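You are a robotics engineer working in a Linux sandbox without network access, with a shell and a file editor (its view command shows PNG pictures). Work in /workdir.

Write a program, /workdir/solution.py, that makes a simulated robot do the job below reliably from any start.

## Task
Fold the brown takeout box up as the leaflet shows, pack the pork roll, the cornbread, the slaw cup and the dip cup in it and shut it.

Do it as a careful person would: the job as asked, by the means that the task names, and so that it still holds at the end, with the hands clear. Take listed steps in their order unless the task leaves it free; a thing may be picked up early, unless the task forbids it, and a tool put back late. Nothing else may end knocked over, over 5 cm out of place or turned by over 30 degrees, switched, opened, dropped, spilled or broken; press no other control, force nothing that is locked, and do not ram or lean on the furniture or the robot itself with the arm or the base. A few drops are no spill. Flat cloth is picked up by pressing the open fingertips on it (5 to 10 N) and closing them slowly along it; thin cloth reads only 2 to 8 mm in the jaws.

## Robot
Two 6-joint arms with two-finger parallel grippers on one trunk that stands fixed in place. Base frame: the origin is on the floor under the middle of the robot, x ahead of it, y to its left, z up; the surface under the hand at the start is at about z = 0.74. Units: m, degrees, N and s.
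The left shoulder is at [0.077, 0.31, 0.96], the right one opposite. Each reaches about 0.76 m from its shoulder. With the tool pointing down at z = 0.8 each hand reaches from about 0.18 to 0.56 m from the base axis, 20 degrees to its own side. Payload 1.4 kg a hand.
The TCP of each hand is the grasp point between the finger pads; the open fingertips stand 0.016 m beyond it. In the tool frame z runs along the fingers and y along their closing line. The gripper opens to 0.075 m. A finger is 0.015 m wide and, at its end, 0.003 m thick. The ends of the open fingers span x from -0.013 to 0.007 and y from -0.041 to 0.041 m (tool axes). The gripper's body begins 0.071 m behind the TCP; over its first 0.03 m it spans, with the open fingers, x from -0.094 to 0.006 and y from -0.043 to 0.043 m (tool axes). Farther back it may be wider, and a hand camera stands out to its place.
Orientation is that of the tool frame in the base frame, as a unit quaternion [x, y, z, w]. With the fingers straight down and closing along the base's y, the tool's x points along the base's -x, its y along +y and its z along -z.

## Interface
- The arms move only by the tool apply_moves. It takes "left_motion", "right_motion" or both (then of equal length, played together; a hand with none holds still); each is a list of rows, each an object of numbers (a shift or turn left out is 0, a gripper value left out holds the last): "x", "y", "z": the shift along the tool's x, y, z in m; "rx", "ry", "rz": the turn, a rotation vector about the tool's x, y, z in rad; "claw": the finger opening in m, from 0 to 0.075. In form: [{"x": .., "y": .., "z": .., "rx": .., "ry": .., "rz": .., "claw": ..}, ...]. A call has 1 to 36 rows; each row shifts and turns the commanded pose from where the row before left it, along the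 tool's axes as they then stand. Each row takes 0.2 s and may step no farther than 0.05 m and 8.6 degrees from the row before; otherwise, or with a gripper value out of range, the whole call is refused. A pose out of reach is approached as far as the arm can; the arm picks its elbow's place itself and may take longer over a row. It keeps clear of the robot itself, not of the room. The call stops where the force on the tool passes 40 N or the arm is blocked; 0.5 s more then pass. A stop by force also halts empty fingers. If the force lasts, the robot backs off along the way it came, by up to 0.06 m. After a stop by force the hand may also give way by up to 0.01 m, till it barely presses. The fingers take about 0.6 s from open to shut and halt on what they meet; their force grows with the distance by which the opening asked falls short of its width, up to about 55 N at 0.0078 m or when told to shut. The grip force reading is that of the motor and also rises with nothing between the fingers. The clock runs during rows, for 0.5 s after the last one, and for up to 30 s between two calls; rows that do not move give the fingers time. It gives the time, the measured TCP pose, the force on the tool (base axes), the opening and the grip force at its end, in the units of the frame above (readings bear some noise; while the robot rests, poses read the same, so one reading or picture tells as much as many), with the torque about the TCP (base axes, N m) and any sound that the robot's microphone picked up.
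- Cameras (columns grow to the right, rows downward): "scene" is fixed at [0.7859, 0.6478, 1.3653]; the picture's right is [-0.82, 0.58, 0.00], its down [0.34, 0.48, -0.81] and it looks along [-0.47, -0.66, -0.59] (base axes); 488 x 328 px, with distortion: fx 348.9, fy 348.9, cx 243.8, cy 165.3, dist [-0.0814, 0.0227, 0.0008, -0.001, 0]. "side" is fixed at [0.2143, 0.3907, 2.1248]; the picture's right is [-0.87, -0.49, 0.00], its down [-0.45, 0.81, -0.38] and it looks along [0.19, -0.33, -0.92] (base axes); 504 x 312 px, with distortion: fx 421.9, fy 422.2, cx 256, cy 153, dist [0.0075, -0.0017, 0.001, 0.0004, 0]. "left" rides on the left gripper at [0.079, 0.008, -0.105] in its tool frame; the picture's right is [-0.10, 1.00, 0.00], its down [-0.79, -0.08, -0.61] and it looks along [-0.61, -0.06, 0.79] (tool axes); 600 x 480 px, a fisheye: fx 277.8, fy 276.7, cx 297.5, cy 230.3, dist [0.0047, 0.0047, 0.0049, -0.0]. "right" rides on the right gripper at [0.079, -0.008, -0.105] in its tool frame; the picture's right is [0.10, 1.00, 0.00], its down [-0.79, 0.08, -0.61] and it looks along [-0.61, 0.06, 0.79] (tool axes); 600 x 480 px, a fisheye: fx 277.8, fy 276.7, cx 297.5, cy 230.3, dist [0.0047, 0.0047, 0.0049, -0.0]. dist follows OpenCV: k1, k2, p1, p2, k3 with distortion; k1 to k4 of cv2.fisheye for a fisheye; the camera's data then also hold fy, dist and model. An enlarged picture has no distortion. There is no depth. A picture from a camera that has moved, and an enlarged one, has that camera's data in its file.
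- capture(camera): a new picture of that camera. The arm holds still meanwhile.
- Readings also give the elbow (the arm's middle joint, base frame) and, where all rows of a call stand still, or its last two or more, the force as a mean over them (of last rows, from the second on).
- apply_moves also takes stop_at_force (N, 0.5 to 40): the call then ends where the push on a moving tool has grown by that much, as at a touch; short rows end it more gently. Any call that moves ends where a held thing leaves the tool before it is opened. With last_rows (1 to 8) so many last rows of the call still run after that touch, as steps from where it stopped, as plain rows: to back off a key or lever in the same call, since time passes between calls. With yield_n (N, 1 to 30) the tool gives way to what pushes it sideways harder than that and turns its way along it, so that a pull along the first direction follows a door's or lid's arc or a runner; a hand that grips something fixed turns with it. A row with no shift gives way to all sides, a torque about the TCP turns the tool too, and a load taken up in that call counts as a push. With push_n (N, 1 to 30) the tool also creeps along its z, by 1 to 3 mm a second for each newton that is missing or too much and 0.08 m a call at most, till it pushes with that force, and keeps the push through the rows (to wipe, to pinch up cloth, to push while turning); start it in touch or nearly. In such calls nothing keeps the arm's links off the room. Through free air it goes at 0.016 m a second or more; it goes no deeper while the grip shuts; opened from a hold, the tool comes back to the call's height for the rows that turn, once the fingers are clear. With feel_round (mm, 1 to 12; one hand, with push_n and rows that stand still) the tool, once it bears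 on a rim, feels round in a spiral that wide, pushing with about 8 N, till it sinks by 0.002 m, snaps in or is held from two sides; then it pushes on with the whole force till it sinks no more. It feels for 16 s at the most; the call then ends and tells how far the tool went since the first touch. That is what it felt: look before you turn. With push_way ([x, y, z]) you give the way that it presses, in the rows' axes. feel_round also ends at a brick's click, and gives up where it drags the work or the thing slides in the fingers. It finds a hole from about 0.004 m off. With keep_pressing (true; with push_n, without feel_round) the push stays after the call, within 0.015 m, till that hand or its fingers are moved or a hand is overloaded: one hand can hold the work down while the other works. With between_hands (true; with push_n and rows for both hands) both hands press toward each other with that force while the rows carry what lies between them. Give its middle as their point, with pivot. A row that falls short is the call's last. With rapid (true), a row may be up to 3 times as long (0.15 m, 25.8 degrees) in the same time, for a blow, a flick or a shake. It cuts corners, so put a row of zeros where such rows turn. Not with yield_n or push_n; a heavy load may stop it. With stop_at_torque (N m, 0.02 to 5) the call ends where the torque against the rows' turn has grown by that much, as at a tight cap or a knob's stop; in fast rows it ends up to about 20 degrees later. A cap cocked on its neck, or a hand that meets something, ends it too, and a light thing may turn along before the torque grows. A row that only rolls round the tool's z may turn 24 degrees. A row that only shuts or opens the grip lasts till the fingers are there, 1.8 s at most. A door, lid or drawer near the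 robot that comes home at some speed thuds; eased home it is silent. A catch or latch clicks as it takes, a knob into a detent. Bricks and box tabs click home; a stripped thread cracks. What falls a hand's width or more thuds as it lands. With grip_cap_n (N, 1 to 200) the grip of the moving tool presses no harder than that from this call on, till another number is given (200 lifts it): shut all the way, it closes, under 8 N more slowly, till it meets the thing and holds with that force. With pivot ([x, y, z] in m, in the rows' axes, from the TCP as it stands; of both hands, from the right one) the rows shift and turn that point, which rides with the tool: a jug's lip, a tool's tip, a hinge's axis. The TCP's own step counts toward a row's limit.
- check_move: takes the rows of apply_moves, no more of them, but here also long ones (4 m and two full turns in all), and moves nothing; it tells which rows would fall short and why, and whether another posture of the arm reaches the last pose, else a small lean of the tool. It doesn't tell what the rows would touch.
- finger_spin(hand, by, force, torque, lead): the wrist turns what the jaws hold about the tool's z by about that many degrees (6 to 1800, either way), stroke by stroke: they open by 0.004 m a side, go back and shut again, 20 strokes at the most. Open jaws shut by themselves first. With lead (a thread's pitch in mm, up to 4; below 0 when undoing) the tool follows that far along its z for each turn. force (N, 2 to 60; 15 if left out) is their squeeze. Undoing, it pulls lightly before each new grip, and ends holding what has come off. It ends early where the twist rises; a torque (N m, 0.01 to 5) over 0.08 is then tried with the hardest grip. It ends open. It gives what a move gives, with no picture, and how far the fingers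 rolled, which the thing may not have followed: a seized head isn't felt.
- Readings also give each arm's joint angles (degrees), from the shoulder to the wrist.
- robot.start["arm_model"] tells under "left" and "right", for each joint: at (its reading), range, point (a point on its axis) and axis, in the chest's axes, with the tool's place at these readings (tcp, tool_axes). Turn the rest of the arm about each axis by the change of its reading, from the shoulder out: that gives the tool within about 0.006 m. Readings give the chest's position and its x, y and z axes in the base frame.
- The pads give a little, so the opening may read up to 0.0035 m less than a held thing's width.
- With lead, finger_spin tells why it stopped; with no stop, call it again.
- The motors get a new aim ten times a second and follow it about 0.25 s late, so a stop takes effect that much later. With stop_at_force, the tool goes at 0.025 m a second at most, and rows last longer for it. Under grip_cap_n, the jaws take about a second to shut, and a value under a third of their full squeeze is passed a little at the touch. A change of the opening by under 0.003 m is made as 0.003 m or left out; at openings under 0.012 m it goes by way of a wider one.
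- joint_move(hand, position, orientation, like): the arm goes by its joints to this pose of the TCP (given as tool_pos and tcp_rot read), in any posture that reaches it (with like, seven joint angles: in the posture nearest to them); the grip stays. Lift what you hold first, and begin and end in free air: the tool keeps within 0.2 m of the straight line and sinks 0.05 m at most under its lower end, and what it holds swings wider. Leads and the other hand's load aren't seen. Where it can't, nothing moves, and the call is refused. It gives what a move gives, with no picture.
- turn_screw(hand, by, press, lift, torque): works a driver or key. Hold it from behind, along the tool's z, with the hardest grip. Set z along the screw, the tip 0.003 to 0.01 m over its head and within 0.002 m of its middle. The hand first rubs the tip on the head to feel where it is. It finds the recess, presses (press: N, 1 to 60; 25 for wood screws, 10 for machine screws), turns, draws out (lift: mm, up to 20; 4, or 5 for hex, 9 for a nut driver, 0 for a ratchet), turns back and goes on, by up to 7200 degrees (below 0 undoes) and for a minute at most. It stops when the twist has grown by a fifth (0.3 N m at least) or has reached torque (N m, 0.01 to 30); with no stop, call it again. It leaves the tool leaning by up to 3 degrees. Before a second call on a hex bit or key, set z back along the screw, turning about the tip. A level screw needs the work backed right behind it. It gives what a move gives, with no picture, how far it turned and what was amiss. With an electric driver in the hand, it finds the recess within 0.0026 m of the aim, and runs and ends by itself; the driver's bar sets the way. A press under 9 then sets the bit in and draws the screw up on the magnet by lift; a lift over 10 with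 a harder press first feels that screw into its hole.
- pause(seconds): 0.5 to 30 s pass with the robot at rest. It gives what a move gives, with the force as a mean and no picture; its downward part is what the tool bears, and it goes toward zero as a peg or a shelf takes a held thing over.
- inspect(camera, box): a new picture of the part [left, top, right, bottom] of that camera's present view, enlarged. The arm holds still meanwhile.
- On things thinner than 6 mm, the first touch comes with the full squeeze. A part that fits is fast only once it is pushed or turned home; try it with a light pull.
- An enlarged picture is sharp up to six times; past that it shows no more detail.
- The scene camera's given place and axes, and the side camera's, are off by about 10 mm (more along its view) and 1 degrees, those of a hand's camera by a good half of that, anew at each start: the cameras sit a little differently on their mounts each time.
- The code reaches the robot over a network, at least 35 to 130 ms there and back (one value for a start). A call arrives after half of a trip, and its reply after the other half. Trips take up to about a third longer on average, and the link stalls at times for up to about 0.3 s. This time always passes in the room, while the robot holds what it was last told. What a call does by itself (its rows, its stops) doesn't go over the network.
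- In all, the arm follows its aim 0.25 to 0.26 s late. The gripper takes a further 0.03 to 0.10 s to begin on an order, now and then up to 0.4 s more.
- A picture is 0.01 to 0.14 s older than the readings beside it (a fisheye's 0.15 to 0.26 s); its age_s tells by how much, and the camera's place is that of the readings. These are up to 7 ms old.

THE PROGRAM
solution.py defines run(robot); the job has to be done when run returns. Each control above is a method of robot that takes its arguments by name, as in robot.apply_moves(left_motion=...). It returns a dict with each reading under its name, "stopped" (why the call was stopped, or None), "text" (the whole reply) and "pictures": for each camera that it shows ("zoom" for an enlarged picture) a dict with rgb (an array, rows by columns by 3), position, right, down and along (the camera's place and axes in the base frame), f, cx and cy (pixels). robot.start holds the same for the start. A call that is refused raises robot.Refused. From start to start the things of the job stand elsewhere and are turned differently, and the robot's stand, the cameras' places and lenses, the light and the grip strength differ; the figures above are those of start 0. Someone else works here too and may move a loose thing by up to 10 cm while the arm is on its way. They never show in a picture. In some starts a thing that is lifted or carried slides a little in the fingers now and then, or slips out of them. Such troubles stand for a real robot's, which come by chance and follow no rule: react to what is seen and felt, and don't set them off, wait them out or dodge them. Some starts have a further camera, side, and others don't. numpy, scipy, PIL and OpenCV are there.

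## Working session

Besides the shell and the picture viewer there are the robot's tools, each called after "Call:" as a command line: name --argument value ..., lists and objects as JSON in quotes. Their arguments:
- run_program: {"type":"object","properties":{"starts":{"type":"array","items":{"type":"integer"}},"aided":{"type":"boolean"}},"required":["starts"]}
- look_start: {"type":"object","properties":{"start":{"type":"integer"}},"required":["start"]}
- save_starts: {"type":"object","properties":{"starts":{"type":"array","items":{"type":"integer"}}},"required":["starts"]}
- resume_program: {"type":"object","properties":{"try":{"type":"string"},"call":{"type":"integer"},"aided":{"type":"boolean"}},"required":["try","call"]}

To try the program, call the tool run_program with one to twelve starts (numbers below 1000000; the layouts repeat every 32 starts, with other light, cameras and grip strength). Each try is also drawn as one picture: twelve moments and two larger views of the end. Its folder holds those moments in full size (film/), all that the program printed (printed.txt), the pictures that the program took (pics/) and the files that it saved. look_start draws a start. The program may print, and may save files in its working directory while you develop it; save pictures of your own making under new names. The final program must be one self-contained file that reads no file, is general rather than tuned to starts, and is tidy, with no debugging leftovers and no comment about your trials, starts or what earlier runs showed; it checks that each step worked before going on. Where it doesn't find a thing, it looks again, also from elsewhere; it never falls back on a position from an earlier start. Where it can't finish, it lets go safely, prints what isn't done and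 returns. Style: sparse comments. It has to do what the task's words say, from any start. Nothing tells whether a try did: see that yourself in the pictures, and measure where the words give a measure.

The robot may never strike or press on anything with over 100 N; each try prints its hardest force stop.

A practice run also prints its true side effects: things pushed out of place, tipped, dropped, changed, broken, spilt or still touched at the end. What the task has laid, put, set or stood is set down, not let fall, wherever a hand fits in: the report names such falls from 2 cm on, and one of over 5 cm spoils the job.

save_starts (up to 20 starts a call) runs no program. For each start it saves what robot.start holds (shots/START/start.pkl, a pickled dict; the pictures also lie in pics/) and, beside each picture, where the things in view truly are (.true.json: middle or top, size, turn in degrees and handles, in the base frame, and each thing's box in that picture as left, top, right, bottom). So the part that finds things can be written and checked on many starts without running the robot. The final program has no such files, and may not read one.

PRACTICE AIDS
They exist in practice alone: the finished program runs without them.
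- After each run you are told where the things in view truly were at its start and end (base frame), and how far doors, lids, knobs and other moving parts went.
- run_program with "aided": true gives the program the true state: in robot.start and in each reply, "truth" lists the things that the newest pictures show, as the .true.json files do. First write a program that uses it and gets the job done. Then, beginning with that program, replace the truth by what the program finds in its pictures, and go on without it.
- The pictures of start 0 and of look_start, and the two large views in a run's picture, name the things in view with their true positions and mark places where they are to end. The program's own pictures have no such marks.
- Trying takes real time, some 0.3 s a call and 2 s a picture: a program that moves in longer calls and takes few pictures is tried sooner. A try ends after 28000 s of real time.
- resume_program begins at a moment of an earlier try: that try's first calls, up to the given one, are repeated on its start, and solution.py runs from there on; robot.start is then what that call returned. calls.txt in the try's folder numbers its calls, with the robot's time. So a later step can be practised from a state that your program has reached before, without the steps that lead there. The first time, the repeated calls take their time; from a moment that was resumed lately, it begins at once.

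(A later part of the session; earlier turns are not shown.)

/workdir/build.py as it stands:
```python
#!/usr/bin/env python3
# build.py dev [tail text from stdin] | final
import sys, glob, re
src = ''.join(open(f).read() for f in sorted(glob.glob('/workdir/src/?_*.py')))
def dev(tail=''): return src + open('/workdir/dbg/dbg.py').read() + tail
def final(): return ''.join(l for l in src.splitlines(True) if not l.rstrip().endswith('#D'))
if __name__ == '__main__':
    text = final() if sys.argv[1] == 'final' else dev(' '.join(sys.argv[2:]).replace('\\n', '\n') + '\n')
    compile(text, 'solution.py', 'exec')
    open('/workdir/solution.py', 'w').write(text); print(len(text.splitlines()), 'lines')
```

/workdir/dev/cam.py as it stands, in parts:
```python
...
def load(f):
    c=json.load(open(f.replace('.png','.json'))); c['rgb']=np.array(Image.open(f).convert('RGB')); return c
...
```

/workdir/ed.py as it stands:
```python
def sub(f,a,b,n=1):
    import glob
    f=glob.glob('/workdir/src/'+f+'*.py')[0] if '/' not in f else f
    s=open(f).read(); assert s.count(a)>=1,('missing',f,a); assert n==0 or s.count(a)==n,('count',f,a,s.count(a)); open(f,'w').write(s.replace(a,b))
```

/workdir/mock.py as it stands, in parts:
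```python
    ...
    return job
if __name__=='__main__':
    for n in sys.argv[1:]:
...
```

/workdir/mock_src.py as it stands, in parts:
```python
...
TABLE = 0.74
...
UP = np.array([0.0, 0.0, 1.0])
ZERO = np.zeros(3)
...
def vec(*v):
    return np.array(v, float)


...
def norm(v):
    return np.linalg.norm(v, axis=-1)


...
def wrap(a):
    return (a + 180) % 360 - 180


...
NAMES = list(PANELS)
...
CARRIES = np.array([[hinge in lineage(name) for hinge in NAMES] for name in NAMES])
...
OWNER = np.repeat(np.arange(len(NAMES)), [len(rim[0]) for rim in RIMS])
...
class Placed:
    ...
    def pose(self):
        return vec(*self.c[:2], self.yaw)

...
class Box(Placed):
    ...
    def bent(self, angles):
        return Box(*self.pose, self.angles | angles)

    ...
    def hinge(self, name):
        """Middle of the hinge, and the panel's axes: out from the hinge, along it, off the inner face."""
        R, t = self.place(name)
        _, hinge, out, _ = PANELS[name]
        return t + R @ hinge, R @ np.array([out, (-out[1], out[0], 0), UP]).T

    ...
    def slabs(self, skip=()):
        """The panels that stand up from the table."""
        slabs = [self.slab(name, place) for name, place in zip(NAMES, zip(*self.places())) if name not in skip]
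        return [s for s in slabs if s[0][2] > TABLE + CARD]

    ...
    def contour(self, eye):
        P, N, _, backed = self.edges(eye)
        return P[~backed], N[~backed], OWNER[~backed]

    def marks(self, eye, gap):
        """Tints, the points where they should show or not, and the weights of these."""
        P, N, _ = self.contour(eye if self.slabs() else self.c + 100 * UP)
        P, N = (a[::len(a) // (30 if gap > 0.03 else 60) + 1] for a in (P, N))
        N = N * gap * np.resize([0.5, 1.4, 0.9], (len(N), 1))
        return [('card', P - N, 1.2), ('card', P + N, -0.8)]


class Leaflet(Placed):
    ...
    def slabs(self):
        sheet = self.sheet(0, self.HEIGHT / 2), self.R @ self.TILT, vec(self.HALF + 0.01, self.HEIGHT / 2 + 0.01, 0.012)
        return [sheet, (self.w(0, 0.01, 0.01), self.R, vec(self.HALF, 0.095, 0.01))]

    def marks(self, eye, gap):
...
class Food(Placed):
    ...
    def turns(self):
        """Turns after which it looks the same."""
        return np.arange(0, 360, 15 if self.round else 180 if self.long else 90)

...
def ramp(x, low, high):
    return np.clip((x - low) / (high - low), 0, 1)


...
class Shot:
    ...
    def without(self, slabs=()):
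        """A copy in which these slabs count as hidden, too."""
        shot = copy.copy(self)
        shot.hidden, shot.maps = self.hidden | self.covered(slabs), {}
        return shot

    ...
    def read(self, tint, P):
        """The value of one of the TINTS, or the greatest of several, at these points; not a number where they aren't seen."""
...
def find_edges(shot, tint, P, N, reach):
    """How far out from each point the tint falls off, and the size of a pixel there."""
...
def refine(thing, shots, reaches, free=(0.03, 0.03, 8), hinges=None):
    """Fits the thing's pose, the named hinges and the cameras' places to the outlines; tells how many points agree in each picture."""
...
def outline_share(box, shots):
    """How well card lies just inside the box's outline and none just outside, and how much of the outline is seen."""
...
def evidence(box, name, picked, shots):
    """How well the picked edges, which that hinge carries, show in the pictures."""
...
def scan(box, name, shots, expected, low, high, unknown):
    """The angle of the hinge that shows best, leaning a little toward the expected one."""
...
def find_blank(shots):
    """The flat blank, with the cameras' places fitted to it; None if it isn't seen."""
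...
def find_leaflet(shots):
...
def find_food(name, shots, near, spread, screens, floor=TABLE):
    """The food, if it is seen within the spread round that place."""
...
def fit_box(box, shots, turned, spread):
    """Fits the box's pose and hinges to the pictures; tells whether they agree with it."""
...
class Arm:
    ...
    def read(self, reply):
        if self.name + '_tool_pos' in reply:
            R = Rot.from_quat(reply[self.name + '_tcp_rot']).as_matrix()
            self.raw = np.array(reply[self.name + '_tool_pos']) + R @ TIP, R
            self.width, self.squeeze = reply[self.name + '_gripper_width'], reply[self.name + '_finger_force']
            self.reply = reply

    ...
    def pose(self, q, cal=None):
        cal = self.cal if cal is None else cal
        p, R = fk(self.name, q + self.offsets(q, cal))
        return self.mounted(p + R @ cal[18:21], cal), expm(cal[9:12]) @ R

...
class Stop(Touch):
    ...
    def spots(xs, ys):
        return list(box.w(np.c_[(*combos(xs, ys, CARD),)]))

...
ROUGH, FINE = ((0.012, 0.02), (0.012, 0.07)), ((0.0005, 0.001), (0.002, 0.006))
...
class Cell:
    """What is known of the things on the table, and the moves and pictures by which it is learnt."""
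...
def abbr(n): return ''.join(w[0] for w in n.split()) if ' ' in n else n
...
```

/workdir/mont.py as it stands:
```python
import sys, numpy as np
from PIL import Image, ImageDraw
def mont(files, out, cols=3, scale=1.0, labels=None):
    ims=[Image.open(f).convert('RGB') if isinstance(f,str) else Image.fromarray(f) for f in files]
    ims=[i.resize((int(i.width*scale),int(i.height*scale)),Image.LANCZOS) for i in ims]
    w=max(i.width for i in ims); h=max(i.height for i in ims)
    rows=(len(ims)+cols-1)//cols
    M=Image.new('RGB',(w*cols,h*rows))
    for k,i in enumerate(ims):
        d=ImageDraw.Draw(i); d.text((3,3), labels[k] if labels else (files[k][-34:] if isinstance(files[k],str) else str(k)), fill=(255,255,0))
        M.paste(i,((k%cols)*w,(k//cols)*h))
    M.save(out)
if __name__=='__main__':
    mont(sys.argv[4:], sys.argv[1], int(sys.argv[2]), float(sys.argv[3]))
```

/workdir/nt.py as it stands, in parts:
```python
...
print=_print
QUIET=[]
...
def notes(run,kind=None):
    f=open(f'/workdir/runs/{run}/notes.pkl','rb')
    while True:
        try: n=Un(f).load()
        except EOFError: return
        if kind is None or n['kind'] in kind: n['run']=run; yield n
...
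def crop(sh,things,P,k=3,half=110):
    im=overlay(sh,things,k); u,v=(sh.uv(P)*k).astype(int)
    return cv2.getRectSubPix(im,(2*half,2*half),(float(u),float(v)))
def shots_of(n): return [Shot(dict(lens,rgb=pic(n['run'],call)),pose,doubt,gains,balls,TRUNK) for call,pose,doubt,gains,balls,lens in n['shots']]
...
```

```bash
cd /workdir && python3 - <<'E'
from ed import sub
sub('c',"return ramp((r - b) / (r + g + b + 30), 0.05, 0.12)","return ramp((r - b) / (r + g + b + 30), 0.04, 0.09)")
sub('c','''    """How well card lies just inside the box's outline and none just outside, and how much of the outline is seen."""
    steps = []
    for shot in shots:
        P, N, _ = box.contour(shot.eye)
        steps.append(shot.read('card', P - N * 0.003) - shot.read('card', P + N * 0.003))
    steps = np.concatenate(steps)
    return np.nansum(steps) / (np.isfinite(steps).sum() + 1), np.isfinite(steps).sum()
''','''    """The share of the box's visible outline at which the pictures show an edge, and how many points that is of."""
    found = seen = 0
    for shot in shots:
        P, N, _ = box.contour(shot.eye)
        offset, pixel = find_edges(shot, 'card', P, N, 0.005)
        shown = np.isfinite(shot.read('card', P - N * 0.006) + shot.read('card', P + N * 0.006))
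        found, seen = found + (shown & (np.abs(offset) < np.maximum(0.002, pixel))).sum(), seen + shown.sum()
    return found / max(seen, 1), seen
''')
sub('c',"scan(trial, name, shots, trial.angles[name], 0, 130, [","scan(trial, name, shots, trial.angles[name], -50 if name.endswith(' ear') else 0, 130, [")
sub('c',"if share < 0.5 or seen < 60:","if share < 0.7 or seen < 60:")
E
cat > t_vis.py <<'E'
from nt import *
import nt
LAY=pickle.load(open('layouts.pkl','rb'))
def start(n):
    class Rb: start=pickle.load(open(f'/workdir/shots/{n}/start.pkl','rb'))
    c=Cell(Rb); shots=[c.shot(name,ROUGH,picture=p) for name,p in c.lenses.items()]
    b=find_blank(shots); l=find_leaflet(shots) if b else None; L=LAY[n%32]
    e=lambda a,t: None if a is None else (round(norm(a.pose[:2]-t[:2])*1000),round(wrap(a.yaw-t[2]),1))
    print(n,e(b,vec(*L['box'])),e(l,vec(*L['leaflet'])),QUIET[-1],end=' ; ',flush=True)
for n in sorted(int(x) for x in os.listdir('shots') if x.isdigit())[int(sys.argv[1])::2]: start(n)
E
(python3 t_vis.py 0 > /tmp/a.txt & python3 t_vis.py 1 > /tmp/b.txt; wait); cat /tmp/a.txt /tmp/b.txt
```

```text
0 (1, np.float64(0.0)) (3, np.float64(0.0))    blank 472 241 ; 2 (1, np.float64(-0.0)) (2, np.float64(0.6))    blank 508 219 ; 4 (1, np.float64(0.0)) (1, np.float64(-0.1))    blank 448 243 ; 6 (1, np.float64(-0.1)) (1, np.float64(0.0))    blank 466 236 ; 8 (1, np.float64(-0.1)) (5, np.float64(-0.1))    blank 507 247 ; 10 (1, np.float64(-0.0)) (3, np.float64(-0.4))    blank 458 228 ; 12 (1, np.float64(-0.1)) (1, np.float64(-0.1))    blank 384 182 ; 14 (1, np.float64(-0.0)) (2, np.float64(-0.8))    blank 416 205 ; 16 (0, np.float64(0.0)) (3, np.float64(-0.1))    blank 593 220 ; 18 (1, np.float64(0.0)) (3, np.float64(0.4))    blank 551 263 ; 20 (0, np.float64(0.0)) (5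, np.float64(-0.4))    blank 493 217 ; 22 (0, np.float64(-0.0)) (2, np.float64(-0.5))    blank 378 189 ; 24 (0, np.float64(0.1)) (1, np.float64(1.2))    blank 368 183 ; 26 (1, np.float64(0.0)) (2, np.float64(0.8))    blank 491 201 ; 28 (1, np.float64(0.0)) (4, np.float64(-1.5))    blank 249 179 ; 30 (1, np.float64(0.0)) (3, np.float64(-0.2))    blank 572 261 ; 33 (10, np.float64(-0.0)) (9, np.float64(0.3))    blank 346 192 ; 35 (4, np.float64(0.2)) (8, np.float64(-0.3))    blank 359 193 ; 37 (10, np.float64(-0.5)) (12, np.float64(-0.9))    blank 528 250 ; 39 (13, np.float64(-0.4)) (12, np.float64(0.4))    blank 432 229 ; 41 (4, np.float64(0.0)) (5, np.float64(0.1))    blank 579 268 ; 63 (1, np.float64(-0.0)) (4, np.float64(0.4))    blank 473 245 ; 95 (6, np.float64(-0.2)) (6, np.float64(-0.8))    blank 470 233 ; 2000 (7, np.float64(0.1)) (9, np.float64(-0.4))    blank 568 238 ; 1 (1, np.float64(-0.0)) (3, np.float64(-0.2))    blank 293 158 ; 3 (1, np.float64(0.0)) (1, np.float64(-0.6))    blank 365 184 ; 5 (0, np.float64(0.0)) (3, np.float64(0.3))    blank 473 258 ; 7 (3, np.float64(0.0)) (4, np.float64(-0.4))    blank 381 191 ; 9 (1, np.float64(-0.0)) (2, np.float64(-0.7))    blank 612 276 ; 11 (1, np.float64(0.0)) (1, np.float64(0.0))    blank 465 232 ; 13 (2, np.float64(0.0)) (3, np.float64(-0.5))    blank 447 243 ; 15 (2, np.float64(0.1)) (2, np.float64(0.4))    blank 380 214 ; 17 (3, np.float64(0.0)) (6, np.float64(-0.6))    blank 521 245 ; 19 (1, np.float64(0.0)) (5, np.float64(0.5))    blank 508 259 ; 21 (1, np.float64(-0.0)) (3, np.float64(0.2))    blank 581 282 ; 23 (0, np.float64(0.0)) (1, np.float64(0.1))    blank 536 272 ; 25 (1, np.float64(0.0)) (3, np.float64(-0.5))    blank 418 211 ; 27 (1, np.float64(-0.0)) (1, np.float64(-0.2))    blank 398 208 ; 29 (1,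 np.float64(0.0)) (1, np.float64(-0.5))    blank 358 211 ; 32 (7, np.float64(-0.1)) (3, np.float64(-0.6))    blank 437 235 ; 34 (4, np.float64(0.4)) (10, np.float64(-0.0))    blank 536 265 ; 36 (6, np.float64(-0.0)) (7, np.float64(0.5))    blank 408 199 ; 38 (2, np.float64(-0.4)) (5, np.float64(-0.7))    blank 474 280 ; 40 (4, np.float64(0.4)) (7, np.float64(0.7))    blank 425 181 ; 49 (3, np.float64(-0.4)) (2, np.float64(-1.2))    blank 517 255 ; 64 (3, np.float64(-0.1)) (3, np.float64(-0.6))    blank 448 221 ; 1017 (5, np.float64(-0.0)) (6, np.float64(-0.9))    blank 409 188 ; 
```

```bash
cd /workdir && cat > t_food.py <<'E'
from nt import *
def replay(n,show=False):
    shots=[x.without(n['others']) for x in shots_of(n)]
    f=find_food(n['name'],shots,n['near'],n['spread'],n['box'].slabs(),n['floor'])
    t=n['known'].get(n['name']); off=n['off'] if n['off'] is not None else n['box'].pose-n['known']['box'][:3]
    e=None
    if f and t:
        e=f.pose-vec(*(t[:2]+off[:2]),t[3]); per=f.turns()[1]; e[2]=0 if f.round else (e[2]+per/2)%per-per/2
    return f,e,shots,(t and Food(n['name'],*(t[:2]+off[:2]),t[3],n['floor']))
if __name__=='__main__':
  for run in sys.argv[1:]:
    out=[]
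    for n in notes(run,['food']):
        if n['spread']<0.02: continue
        f,e,_,t=replay(n)
        out.append('%d %s%d %s %s'%(n['call'],n['name'][:3],len(n['shots']),f and '%.2f'%f.fit[0],None if e is None else np.round(e*[1000,1000,1]).astype(int)))
    print(run,' | '.join(out))
E
python3 t_food.py 087_start{17,1,2,3,5,10} 086_start{0,1,2,3,4,5}
```

```text
087_start17 46 cor4 0.85 [-2  1  0] | 46 sla4 0.60 [-2 -1  0] | 46 dip4 None None | 46 por4 0.81 [-2 -1 -1] | 109 por1 0.97 [-2 -1 -1]
087_start1 46 cor4 0.82 [ 0  0 -2] | 46 sla4 0.64 [-1  1  0] | 46 dip4 0.54 [2 0 0] | 46 por4 0.87 [1 1 0] | 51 dip1 0.42 [4 4 0]
087_start2 47 cor4 0.81 [ 1 -2 -3] | 47 sla4 0.86 [-1  1  0] | 47 dip4 0.75 [ 0 -1  0] | 47 por4 0.92 [ 0 -2 -1] | 118 cor1 0.52 [  0  -3 -10]
087_start3 47 cor4 0.75 [ 0 -4  4] | 47 sla4 0.54 [ 0 -3  0] | 47 dip4 0.55 [ 0 -2  0] | 47 por4 0.70 [0 0 0] | 53 dip1 0.69 [1 0 0]
087_start5 48 cor4 0.85 [ 1  1 -2] | 48 sla4 0.84 [-1  1  0] | 48 dip4 0.55 [ 1 -1  0] | 48 por4 0.80 [ 0 -4  1]
087_start10 48 cor4 0.85 [0 1 2] | 48 sla4 0.72 [-1  1  0] | 48 dip4 0.58 [-1 -2  0] | 48 por4 0.87 [-2  1  1] | 53 cor1 0.80 [-4  4  9] | 72 sla1 0.94 [-2  2  0] | 89 dip1 0.52 [-4  2  0] | 217 por1 0.94 [-5 -3  0]
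086_start0 46 cor4 0.77 [ 1  0 -1] | 46 sla4 0.80 [0 0 0] | 46 dip4 0.46 [0 0 0] | 46 por4 0.93 [-1  1  2]
086_start1 46 cor4 0.82 [-1  1  0] | 46 sla4 0.63 [-1  0  0] | 46 dip4 0.51 [0 0 0] | 46 por4 0.82 [0 0 0]
086_start2 47 cor4 0.82 [ 2 -1  0] | 47 sla4 0.88 [-1  0  0] | 47 dip4 0.76 [ 0 -3  0] | 47 por4 0.92 [ 1 -2 -1]
086_start3 47 cor4 0.81 [-2 -3  0] | 47 sla4 0.57 [ 0 -3  0] | 47 dip4 0.55 [ 0 -3  0] | 47 por4 0.72 [-1 -5 -4]
086_start4 48 cor4 0.78 [-2  1  1] | 48 sla4 0.81 [0 0 0] | 48 dip4 0.73 [ 0 -2  0] | 48 por4 0.82 [ 1 -2 -3]
086_start5 48 cor4 0.87 [ 2  0 -2] | 48 sla4 0.84 [-1  1  0] | 48 dip4 0.57 [ 2 -2  0] | 48 por4 0.82 [ 0 -4  2]
```

```bash
cd /workdir && cat > t_dip.py <<'E'
from t_food import *
tiles=[]
def tile(s,g,K=None):
    uv=s.uv(g.c+UP*.02); px=norm(s.uv(g.c+UP*.02+s.R[:,0]*0.05)-uv); K=90/px; M=np.array([[K,0,100-K*uv[0]],[0,K,100-K*uv[1]]],float)
    s.read(g.tint,g.c[None]); s.read('paper',g.c[None])
    a=cv2.warpAffine(np.clip(s.rgb,0,255).astype(np.uint8),M,(200,200),flags=cv2.INTER_CUBIC)
    m=np.dstack([cv2.warpAffine(np.nan_to_num(s.maps[t],nan=.3)*255,M,(200,200)).astype(np.uint8) for t in (g.tint,'paper','paper')])
    for (tint,P,w) in g.marks(s.eye,0.005)[:2]:
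        for p in s.uv(P)@M[:,:2].T+M[:,2]: cv2.circle(m,(int(p[0]),int(p[1])),1,(0,255,0) if w>0 else (255,0,255),-1)
    return np.hstack([a,m])
name=sys.argv[1]
for run in sys.argv[2:]:
    for n in notes(run,['food']):
        if n['name']==name and n['spread']>0.02:
            f,e,shots,t=replay(n)
            for s in shots: tiles.append(tile(s,f or t))
mont(tiles,'m.png',4,1.0)
E
python3 t_dip.py 'dip cup' 087_start{17,1,3,10}
```

```text
(no output)
```

View /workdir/m.png

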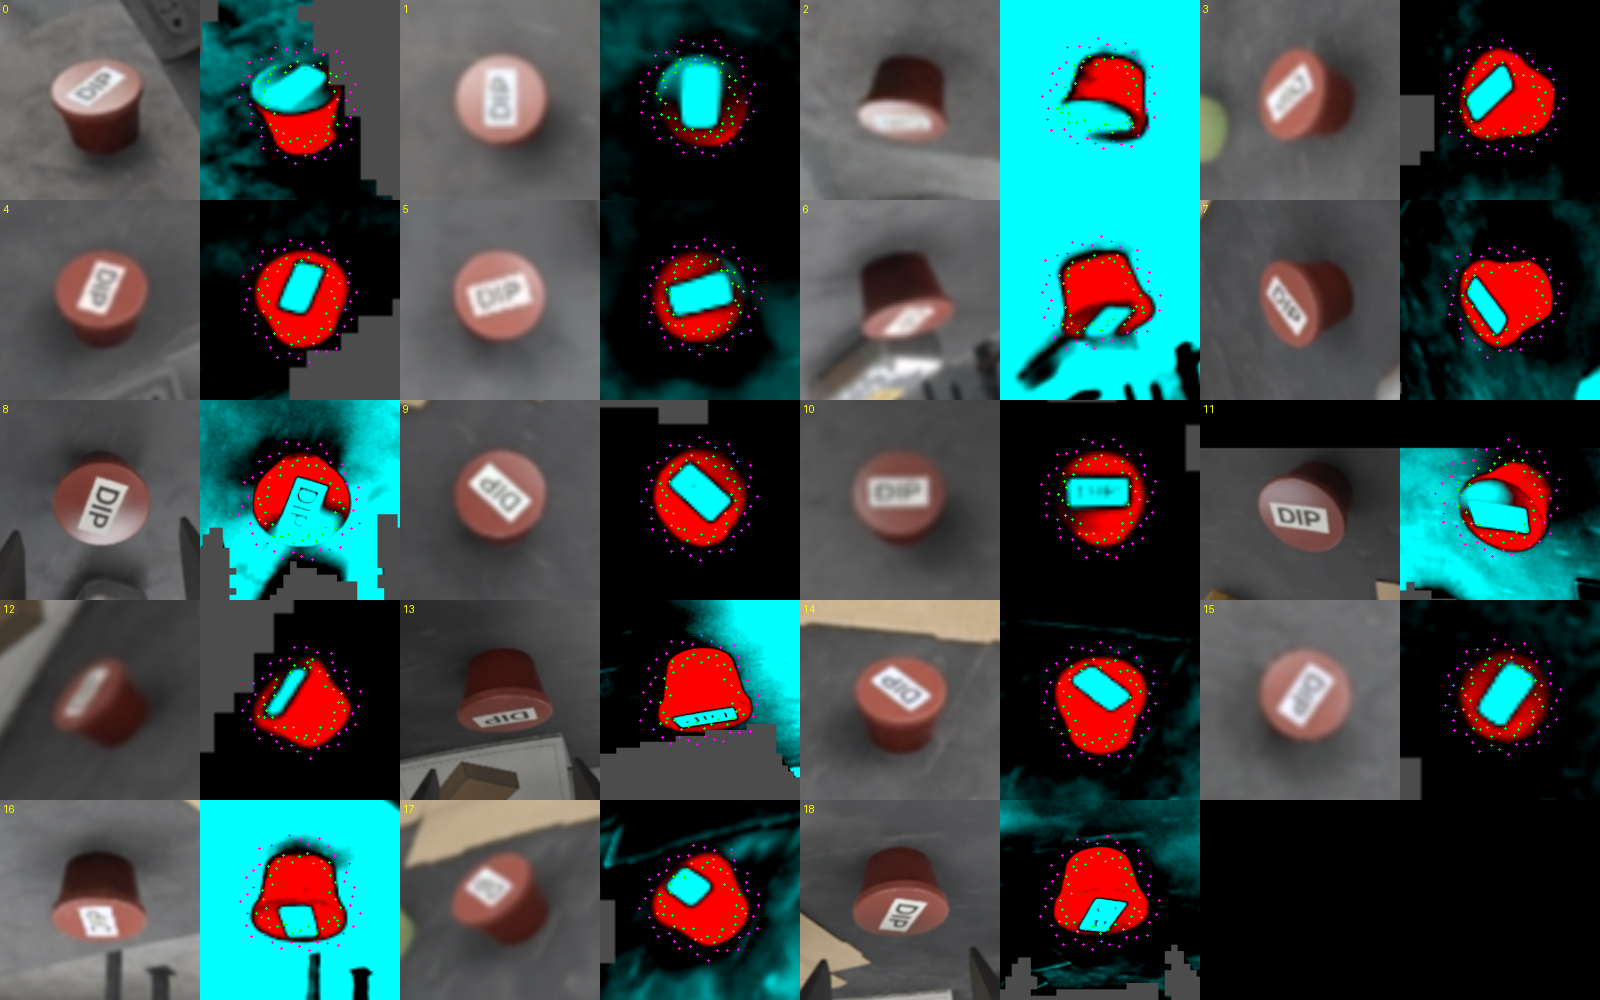

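```bash
cd /workdir && python3 - <<'E'
from ed import sub
sub('c',"ramp((r - 2 * g + b) / (r + g + b + 30), 0.06, 0.14)","ramp((r - 2 * g + b) / (r + g + b + 30), 0.025, 0.065)")
sub('b',"return [((self.tint, 'paper'), inside, 1), ((self.tint, 'paper'), outside, -0.8), (self.tint, inside, 0.3)]","return [((self.tint, 'paper'), inside, 0.6), (self.tint, inside, 0.6), (self.tint, outside, -0.8)]")
E
python3 t_food.py 087_start{17,1,2,3,5,10} 086_start{0,1,2,3,4,5}; python3 t_dip.py 'slaw cup' 087_start{17,1,3,10} 086_start0
```

```text
087_start17 46 cor4 0.85 [-2  1  0] | 46 sla4 0.77 [-2 -2  0] | 46 dip4 0.79 [-2 -2  0] | 46 por4 0.81 [-2 -1 -1] | 109 por1 0.98 [-1 -1 -1]
087_start1 46 cor4 0.83 [ 0  1 -3] | 46 sla4 0.75 [0 2 0] | 46 dip4 0.91 [1 0 0] | 46 por4 0.87 [1 1 0] | 51 dip1 None None
087_start2 47 cor4 0.81 [ 1 -1 -3] | 47 sla4 0.83 [-1  1  0] | 47 dip4 0.89 [-1  1  0] | 47 por4 0.91 [ 0 -2 -1] | 118 cor1 0.59 [ 0 -1 -4]
087_start3 47 cor4 0.75 [ 0 -4  3] | 47 sla4 0.66 [ 1 -3  0] | 47 dip4 0.84 [-1 -2  0] | 47 por4 0.70 [0 0 0] | 53 dip1 0.42 [-7 34  0]
087_start5 48 cor4 0.85 [ 2  1 -2] | 48 sla4 0.84 [-2  2  0] | 48 dip4 0.86 [0 1 0] | 48 por4 0.81 [ 0 -4  1]
087_start10 48 cor4 0.85 [0 1 2] | 48 sla4 0.83 [-1  1  0] | 48 dip4 0.92 [-2  0  0] | 48 por4 0.87 [-2  1  1] | 53 cor1 0.81 [-4  5  9] | 72 sla1 0.98 [-2  2  0] | 89 dip1 None None | 217 por1 0.94 [-5 -3  1]
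086_start0 46 cor4 0.58 [ 1  0 -2] | 46 sla4 0.87 [1 0 0] | 46 dip4 0.82 [ 0 -1  0] | 46 por4 0.92 [-1  1  2]
086_start1 46 cor4 0.83 [-1  1  0] | 46 sla4 0.75 [-2  1  0] | 46 dip4 0.88 [1 0 0] | 46 por4 0.82 [0 0 0]
086_start2 47 cor4 0.82 [ 2 -1  0] | 47 sla4 0.85 [-1  0  0] | 47 dip4 0.88 [-1 -1  0] | 47 por4 0.92 [ 0 -2 -1]
086_start3 47 cor4 0.81 [-2 -3  0] | 47 sla4 0.73 [ 1 -4  0] | 47 dip4 0.87 [-1 -1  0] | 47 por4 0.72 [-1 -5 -4]
086_start4 48 cor4 0.78 [-2  1  1] | 48 sla4 0.83 [0 2 0] | 48 dip4 0.82 [-1  1  0] | 48 por4 0.82 [ 0 -1 -2]
086_start5 48 cor4 0.87 [ 2  0 -2] | 48 sla4 0.85 [-1  1  0] | 48 dip4 0.87 [ 0 -1  0] | 48 por4 0.82 [ 0 -5  2]
```

View /workdir/m.png

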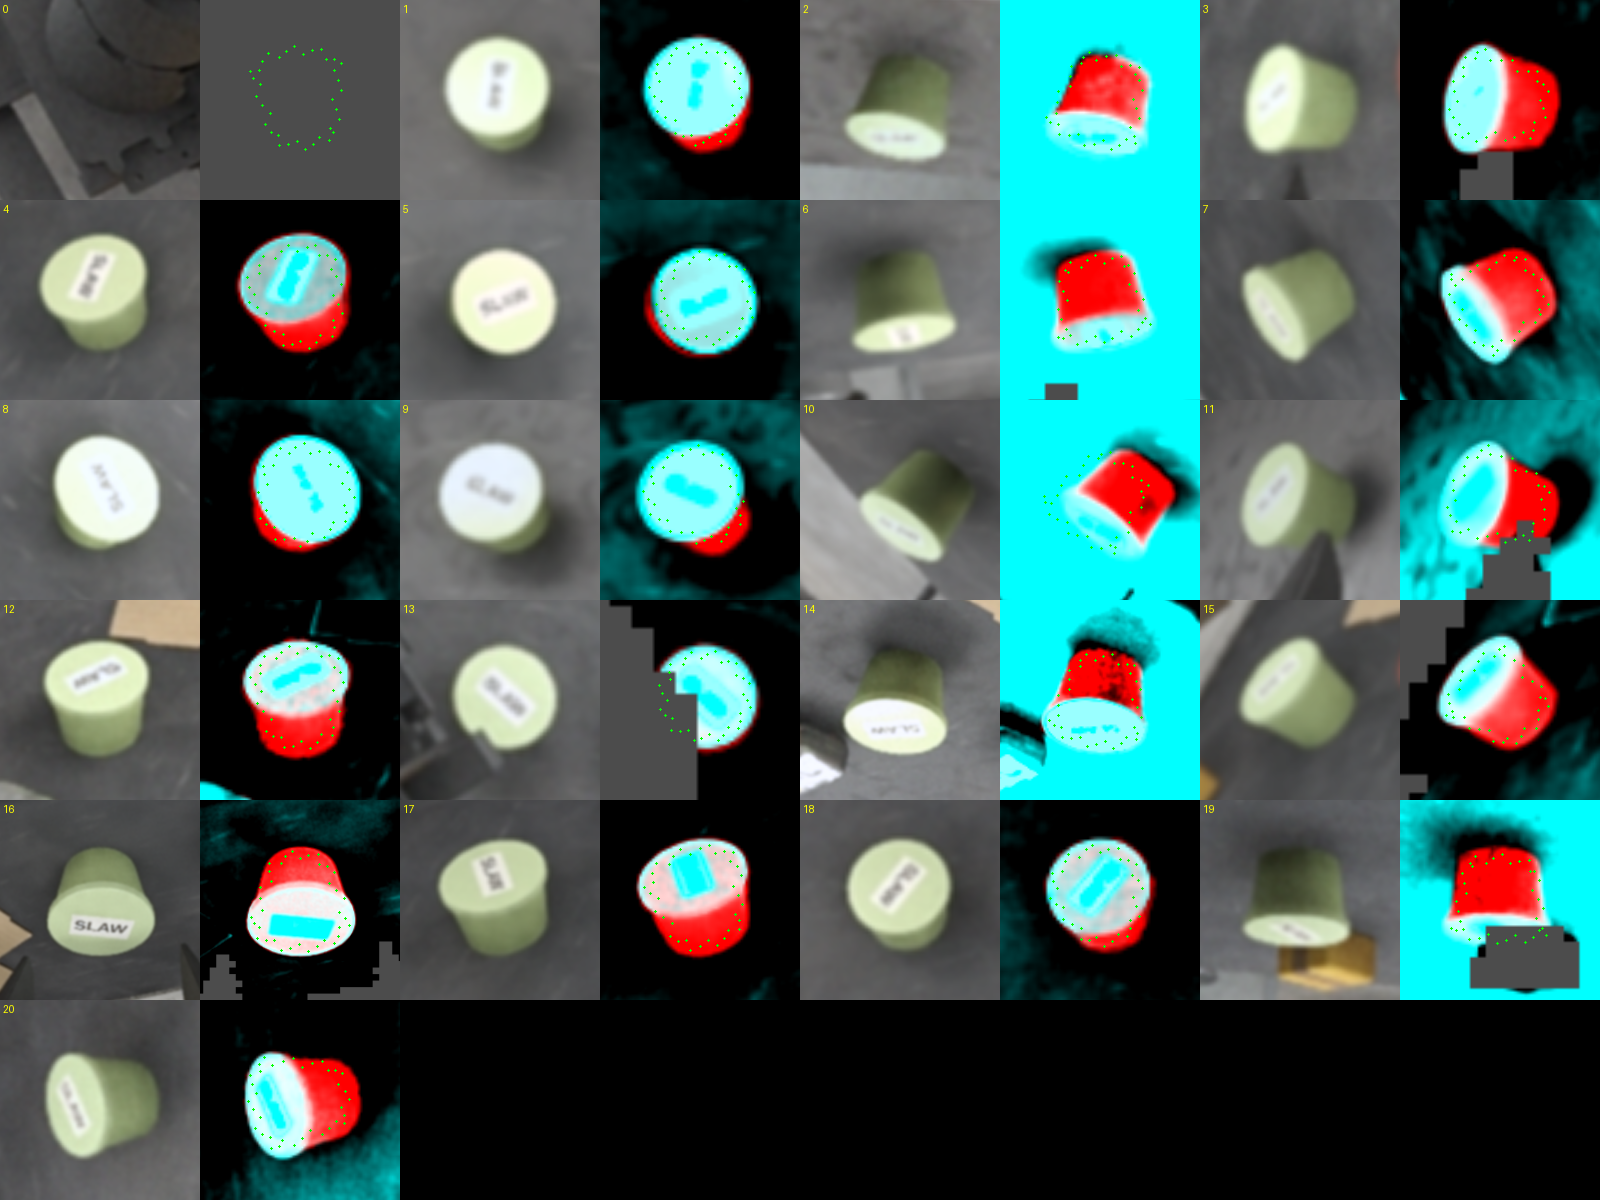

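```bash
cd /workdir && python3 - <<'E'
from ed import sub
sub('c',"steps = np.arange(-spread, spread, 0.004)","steps = np.arange(-spread - 0.05, spread + 0.05, 0.004)")
sub('c',"""    peaks = np.nonzero((spots >= cv2.dilate(spots, np.ones((11, 11)))) & (spots > max(0.08, 0.5 * spots.max())))
    turn, best = 0 if kind.round else kind.turns()[1] / 2, (0.38, None)
    for place in P[peaks][np.argsort(-spots[peaks])[:4]]:
""","""    spots *= np.abs(P - near)[..., :2].max(-1) < spread
    peaks = np.nonzero((spots >= cv2.dilate(spots, np.ones((11, 11)))) & (spots > max(0.08, 0.5 * spots.max())))
    turn, best = 0 if kind.round else kind.turns()[1] / 2, (0.45, None)
    for place in [near, *P[peaks][np.argsort(-spots[peaks])[:4]]]:
""")
E
python3 t_food.py 087_start{17,1,2,3,5,10}; sed -i 's/for (tint,P,w) in g.marks(s.eye,0.005)\[:2\]/for (tint,P,w) in g.marks(s.eye,0.005)[-2:]/; s/s.read(.paper.,g.c\[None\])/s.read("card",g.c[None])/; s/(g.tint,.paper.,.paper.)/(g.tint,"card","card")/' t_dip.py; python3 t_dip.py 'cornbread' 087_start{17,2,3,10} 086_start0
```

```text
087_start17 46 cor4 0.85 [-2  1  0] | 46 sla4 0.77 [-2 -2  0] | 46 dip4 0.79 [-2 -2  0] | 46 por4 0.81 [-2 -1 -1] | 109 por1 0.98 [-2 -1 -1]
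087_start1 46 cor4 0.83 [ 0  0 -2] | 46 sla4 0.75 [0 2 0] | 46 dip4 0.90 [2 0 0] | 46 por4 0.87 [1 1 1] | 51 dip1 0.87 [3 3 0]
087_start2 47 cor4 0.81 [ 1 -2 -4] | 47 sla4 0.83 [-1  1  0] | 47 dip4 0.89 [-1  1  0] | 47 por4 0.91 [ 0 -2 -1] | 118 cor1 0.96 [-1 -1  0]
087_start3 47 cor4 0.75 [ 0 -4  5] | 47 sla4 0.66 [ 1 -3  0] | 47 dip4 0.84 [ 0 -1  0] | 47 por4 0.69 [0 0 0] | 53 dip1 0.93 [1 1 0]
087_start5 48 cor4 0.85 [ 1  1 -1] | 48 sla4 0.84 [-2  2  0] | 48 dip4 0.86 [0 1 0] | 48 por4 0.81 [ 0 -4  1]
087_start10 48 cor4 0.84 [0 1 3] | 48 sla4 0.83 [-1  1  0] | 48 dip4 0.92 [-2  0  0] | 48 por4 0.87 [-1  1  0] | 53 cor1 0.94 [-3  3  1] | 72 sla1 0.98 [-2  2  0] | 89 dip1 0.97 [-1  1  0] | 217 por1 0.95 [-5 -3  0]
```

View /workdir/m.png

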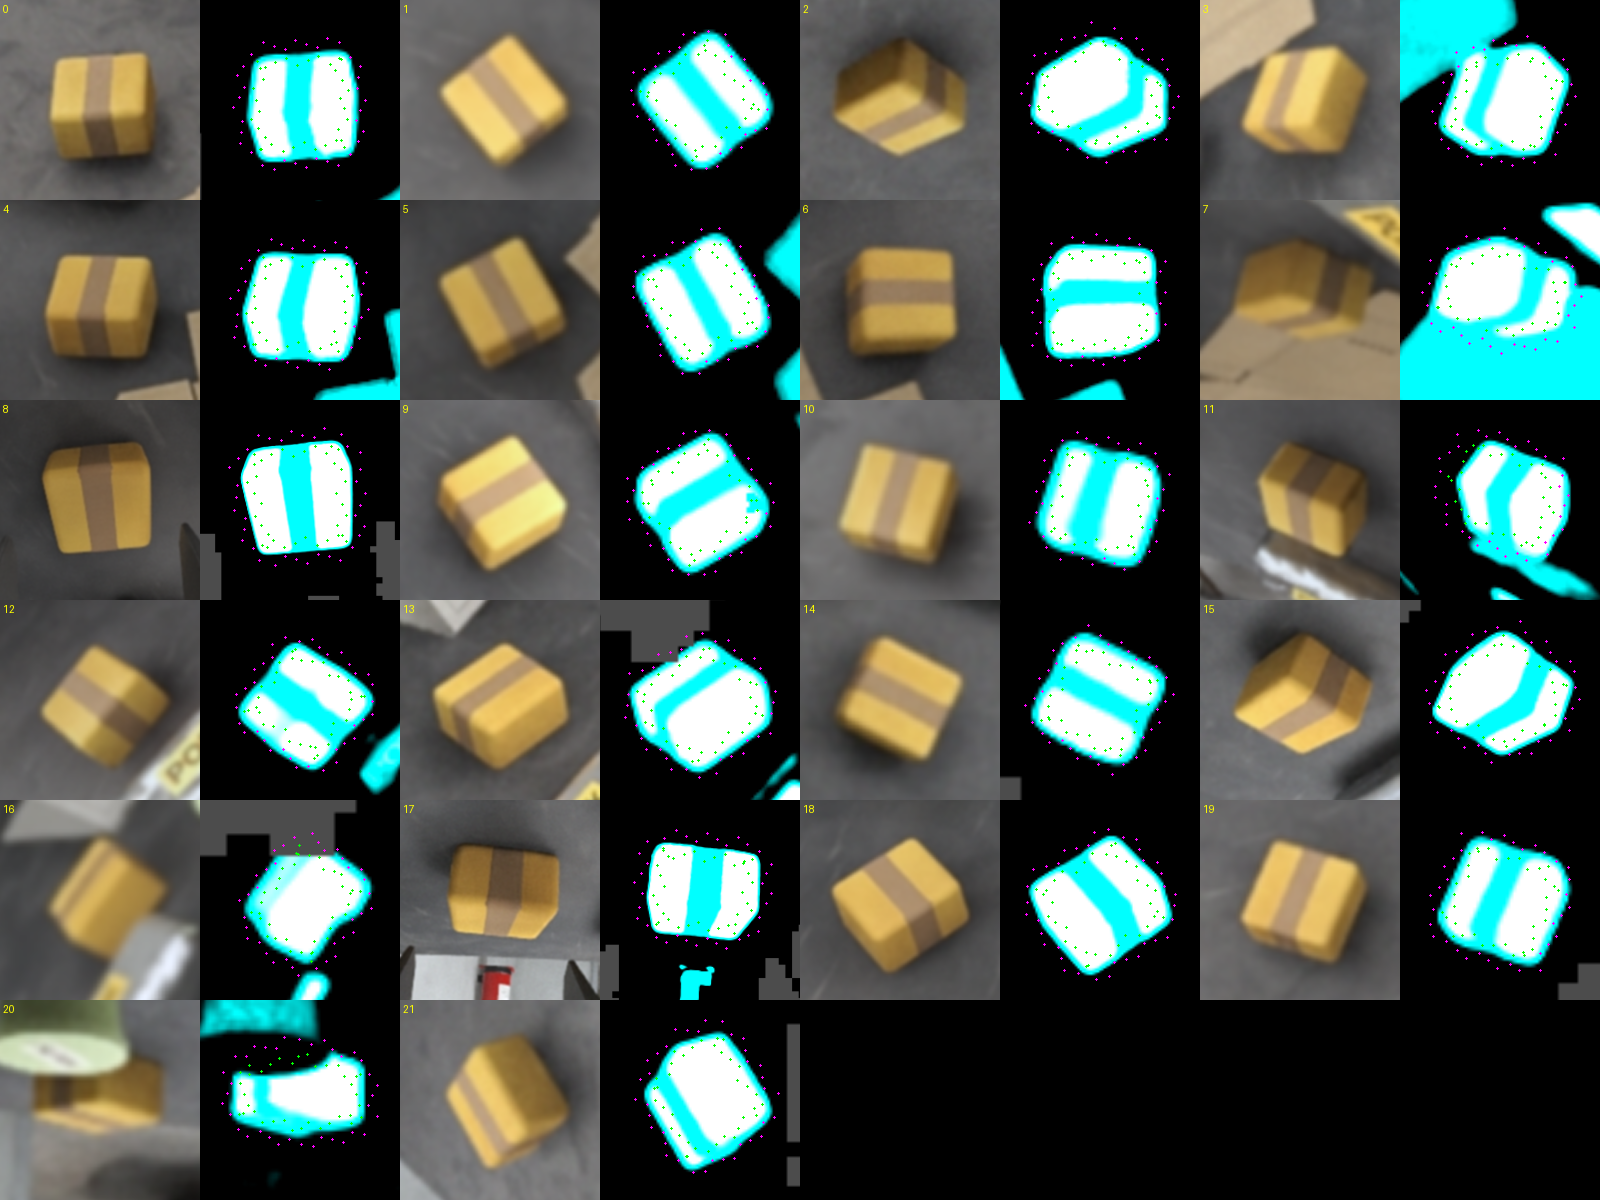

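```bash
cd /workdir && python3 - <<'E'
from ed import sub
sub('b',"return [('card', inside, 0.8), ('card', outside, -0.5), ('yellow', inside, 0.4), ('yellow', outside, -0.4)]","return [('card', inside, 0.5), ('card', outside, -0.3 * (self.floor == TABLE)), ('yellow', inside, 0.7), ('yellow', outside, -0.7)]")
E
cat > t_fit.py <<'E'
from nt import *
for run in sys.argv[1:]:
    out=[]; worst=0; shares=[]
    for n in notes(run,['look']):
        shots=[x.without(n['things']) for x in shots_of(n)]; box=n['box']; turned=list(n['turned'])
        if turned and turned[0] in ('near','far') and len(turned)==1 and not n['still']: turned+=[turned[0]+' front ear',turned[0]+' back ear']
        QUIET.clear(); t0=time.process_time()
        ok=fit_box(box,shots,turned,n['spread']) or fit_box(box,shots,turned,0.13)
        T=n['truth']; e=box.pose-(vec(*T['box'][:3])+n['off']) if 'box' in T else ZERO.copy(); e[2]=wrap(e[2])
        wrong={abbr(k):'%.0f/%.0f'%(box.angles[k],T[k]) for k in NAMES if k in T and abs(T[k]-box.angles[k])>4}
        shares.append(float(QUIET[-1].split()[1]))
        if not ok or wrong or norm(e[:2])>0.003 or len(QUIET)>1: out.append(f"  {n['call']} {ok} {turned} {np.round(e*[1000,1000,1])} {wrong} {QUIET} {time.process_time()-t0:.1f}s")
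    print(run,len(shares),'min share',min(shares)); print('\n'.join(out))
    out=[]
    for n in notes(run,['glance']):
        sh=shots_of(n)[0].without(n['things']); box=n['box'].bent({})
        c=refine(box,[sh],(0.008,0.004,0.002),ZERO,{k:2 for k in NAMES if box.angles[k]})[0]; out.append('%.2f/%d'%outline_share(box,[sh]))
    print(' glance',*sorted(out)[:6])
E
(python3 t_fit.py 087_start{17,1,2} > /tmp/a.txt & python3 t_fit.py 087_start{3,5,10} > /tmp/b.txt; wait); cat /tmp/a.txt /tmp/b.txt
```

```text
087_start17 23 min share 0.81
  191 True [] [ 0.  1. -0.] {} ['   fit 0.61 680', '   fit 0.97 672'] 0.4s
  242 True ['far'] [-1.  1. -0.] {'far': '55/7'} ['   fit 0.81 314'] 0.4s
  254 True ['far'] [-1.  1. -1.] {'far': '52/19'} ['   fit 0.83 324'] 0.4s
  306 True [] [-0.  1. -0.] {'ffe': '0/-7'} ['   fit 0.92 705'] 0.2s
  319 True [] [-0.  1. -0.] {'ffe': '0/-7'} ['   fit 0.93 724'] 0.2s
  332 True [] [-0.  0. -0.] {'ffe': '0/-7'} ['   fit 0.93 724'] 0.2s
  345 True [] [-1.  0.  0.] {'ffe': '0/-7'} ['   fit 0.93 724'] 0.2s
 glance 0.69/36 0.78/54 0.88/91 0.90/89 0.92/84 0.93/58
087_start1 33 min share 0.92
  142 True ['near'] [ 0.  0. -0.] {} ['   fit 0.61 389', '   fit 0.94 320'] 0.8s
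  539 True ['far front ear'] [ 1. -0.  0.] {} ['   fit 0.08 689', '   fit 0.92 623'] 1.3s
  552 True [] [ 0.  0. -0.] {} ['   fit 0.11 663', '   fit 0.94 683'] 0.4s
  565 True [] [-0.  0.  0.] {} ['   fit 0.08 679', '   fit 0.93 684'] 0.4s
  622 True ['far front ear'] [ 0.  0. -0.] {} ['   fit 0.12 721', '   fit 0.92 704'] 1.4s
 glance 0.70/76 0.71/42 0.79/39 0.90/80 0.91/70 0.91/77
087_start2 14 min share 0.87
  196 True ['far'] [-1. -2. -0.] {} ['   fit 0.69 493', '   fit 0.94 435'] 0.9s
  261 True ['far front ear'] [ 0. -1. -0.] {'fbe': '0/-8'} ['   fit 0.91 683'] 0.6s
  289 True ['near front ear'] [ 0. -2. -0.] {'fbe': '0/-8', 'ffe': '86/82'} ['   fit 0.91 664'] 0.7s
  309 True ['near front ear'] [ 0. -2. -0.] {'fbe': '0/-8', 'ffe': '87/82'} ['   fit 0.90 665'] 0.7s
  329 True ['near front ear'] [ 0. -2. -0.] {'fbe': '0/-8', 'ffe': '87/82'} ['   fit 0.90 665'] 0.7s
 glance 0.75/110 0.77/47 0.89/64 0.92/98 0.94/89 0.94/95
087_start3 24 min share 0.88
  122 True ['near'] [-0. -1.  0.] {} ['   fit 0.63 386', '   fit 0.93 336'] 0.8s
  332 True ['far front ear'] [-0. -1. -0.] {} ['   fit 0.04 735', '   fit 0.92 618'] 1.4s
  412 True ['far front ear'] [-0. -0.  0.] {} ['   fit 0.07 692', '   fit 0.92 559'] 1.4s
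  503 True ['far front ear'] [ 0. -0. -0.] {} ['   fit 0.06 716', '   fit 0.91 608'] 1.4s
 glance 0.77/79 0.83/36 0.85/53 0.88/60 0.89/57 0.89/75
087_start5 25 min share 0.91
  316 True ['far'] [-1. -1.  0.] {} ['   fit 0.68 434', '   fit 0.94 389'] 0.9s
  392 True ['far front ear'] [0. 0. 0.] {'ffe': '88/-41'} ['   fit 0.91 629'] 0.6s
 glance 0.67/39 0.91/69 0.93/76 0.95/66 0.95/83 0.96/57
087_start10 25 min share 0.89
  334 True ['far front ear'] [-1. -1. -0.] {} ['   fit 0.09 715', '   fit 0.95 625'] 1.4s
  377 True [] [-1.  0. -0.] {} ['   fit 0.22 709', '   fit 0.95 700'] 0.4s
  419 True ['far front ear'] [-0. -1. -0.] {'ffe': '91/75'} ['   fit 0.09 681', '   fit 0.89 621'] 1.4s
 glance 0.68/41 0.91/53 0.91/70 0.92/73 0.93/55 0.93/75
```

```bash
cd /workdir && cat > t_scan.py <<'E'
from nt import *
tiles=[]
for arg in sys.argv[1:]:
    run,call=arg.split(':')
    for n in notes(run,['look']):
        if n['call']!=int(call): continue
        shots=[x.without(n['things']) for x in shots_of(n)]; box=n['box']; name=n['turned'][0]
        fit_box(box,shots,n['turned'],n['spread']) or fit_box(box,shots,n['turned'],0.13)
        a,s=scan.last; print(arg,name,box.angles[name],n['known'][name],' '.join('%d:%.0f'%x for x in list(zip(a,s))[::3]))
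        true=box.bent({name:n['known'][name]})
        for sh in shots:
            picked=CARRIES[OWNER,NAMES.index(name)]
            print('   ',[round(evidence(b,name,picked,[sh]),1) for b in (true,box)],end='')
            tiles.append(crop(sh,[(box,(255,0,0)),(true,(0,255,0))],box.hinge(name)[0],3,190))
        print()
        tiles+=[tiles[-1]*0]*(4-len(shots))
mont(tiles,'m.png',4,1.0)
E
python3 t_scan.py 087_start17:242 087_start5:392 087_start10:419
```

```text
087_start17:242 far 54.66479479900783 7.0 0:-28 6:-25 12:-21 18:-21 24:-23 30:-27 36:-29 42:-29 48:-32 54:-31 60:-18 66:-34 72:-34 78:-36 84:-39 90:-33 96:-29 102:-30 108:-31 114:-32 120:-34 126:-29
    [np.float64(-0.8), np.float64(-3.8)]    [np.float64(-0.7), np.float64(-11.3)]    [np.float64(-17.1), np.float64(-15.3)]
087_start5:392 far front ear 88.43495731108563 -41.1 -50:-15 -44:-6 -38:-16 -32:-14 -26:-15 -20:-16 -14:-18 -8:-20 -2:-17 4:-13 10:-14 16:-11 22:-11 28:-10 34:-11 40:-11 46:-10 52:-11 58:-11 64:-10 70:-10 76:-10 82:-9 88:-6 94:-5 100:-8 106:-9 112:-10 118:-10 124:-10 130:-10
    [np.float64(0.0), np.float64(0.0)]    [np.float64(-2.8), np.float64(-2.2)]    [np.float64(3.1), np.float64(-1.9)]    [np.float64(0.7), np.float64(-1.1)]
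087_start10:419 far front ear 91.24580105027431 75.3 -50:-25 -44:-25 -38:-25 -32:-25 -26:-25 -20:-24 -14:-24 -8:-22 -2:-16 4:-13 10:-15 16:-13 22:-14 28:-13 34:-14 40:-14 46:-14 52:-14 58:-12 64:-10 70:-3 76:-8 82:-10 88:-5 94:-3 100:-6 106:-12 112:-14 118:-14 124:-14 130:-14
    [np.float64(2.6), np.float64(-3.1)]    [np.float64(-0.5), np.float64(0.1)]    [np.float64(2.1), np.float64(-3.0)]    [np.float64(-4.3), np.float64(-2.8)]
```

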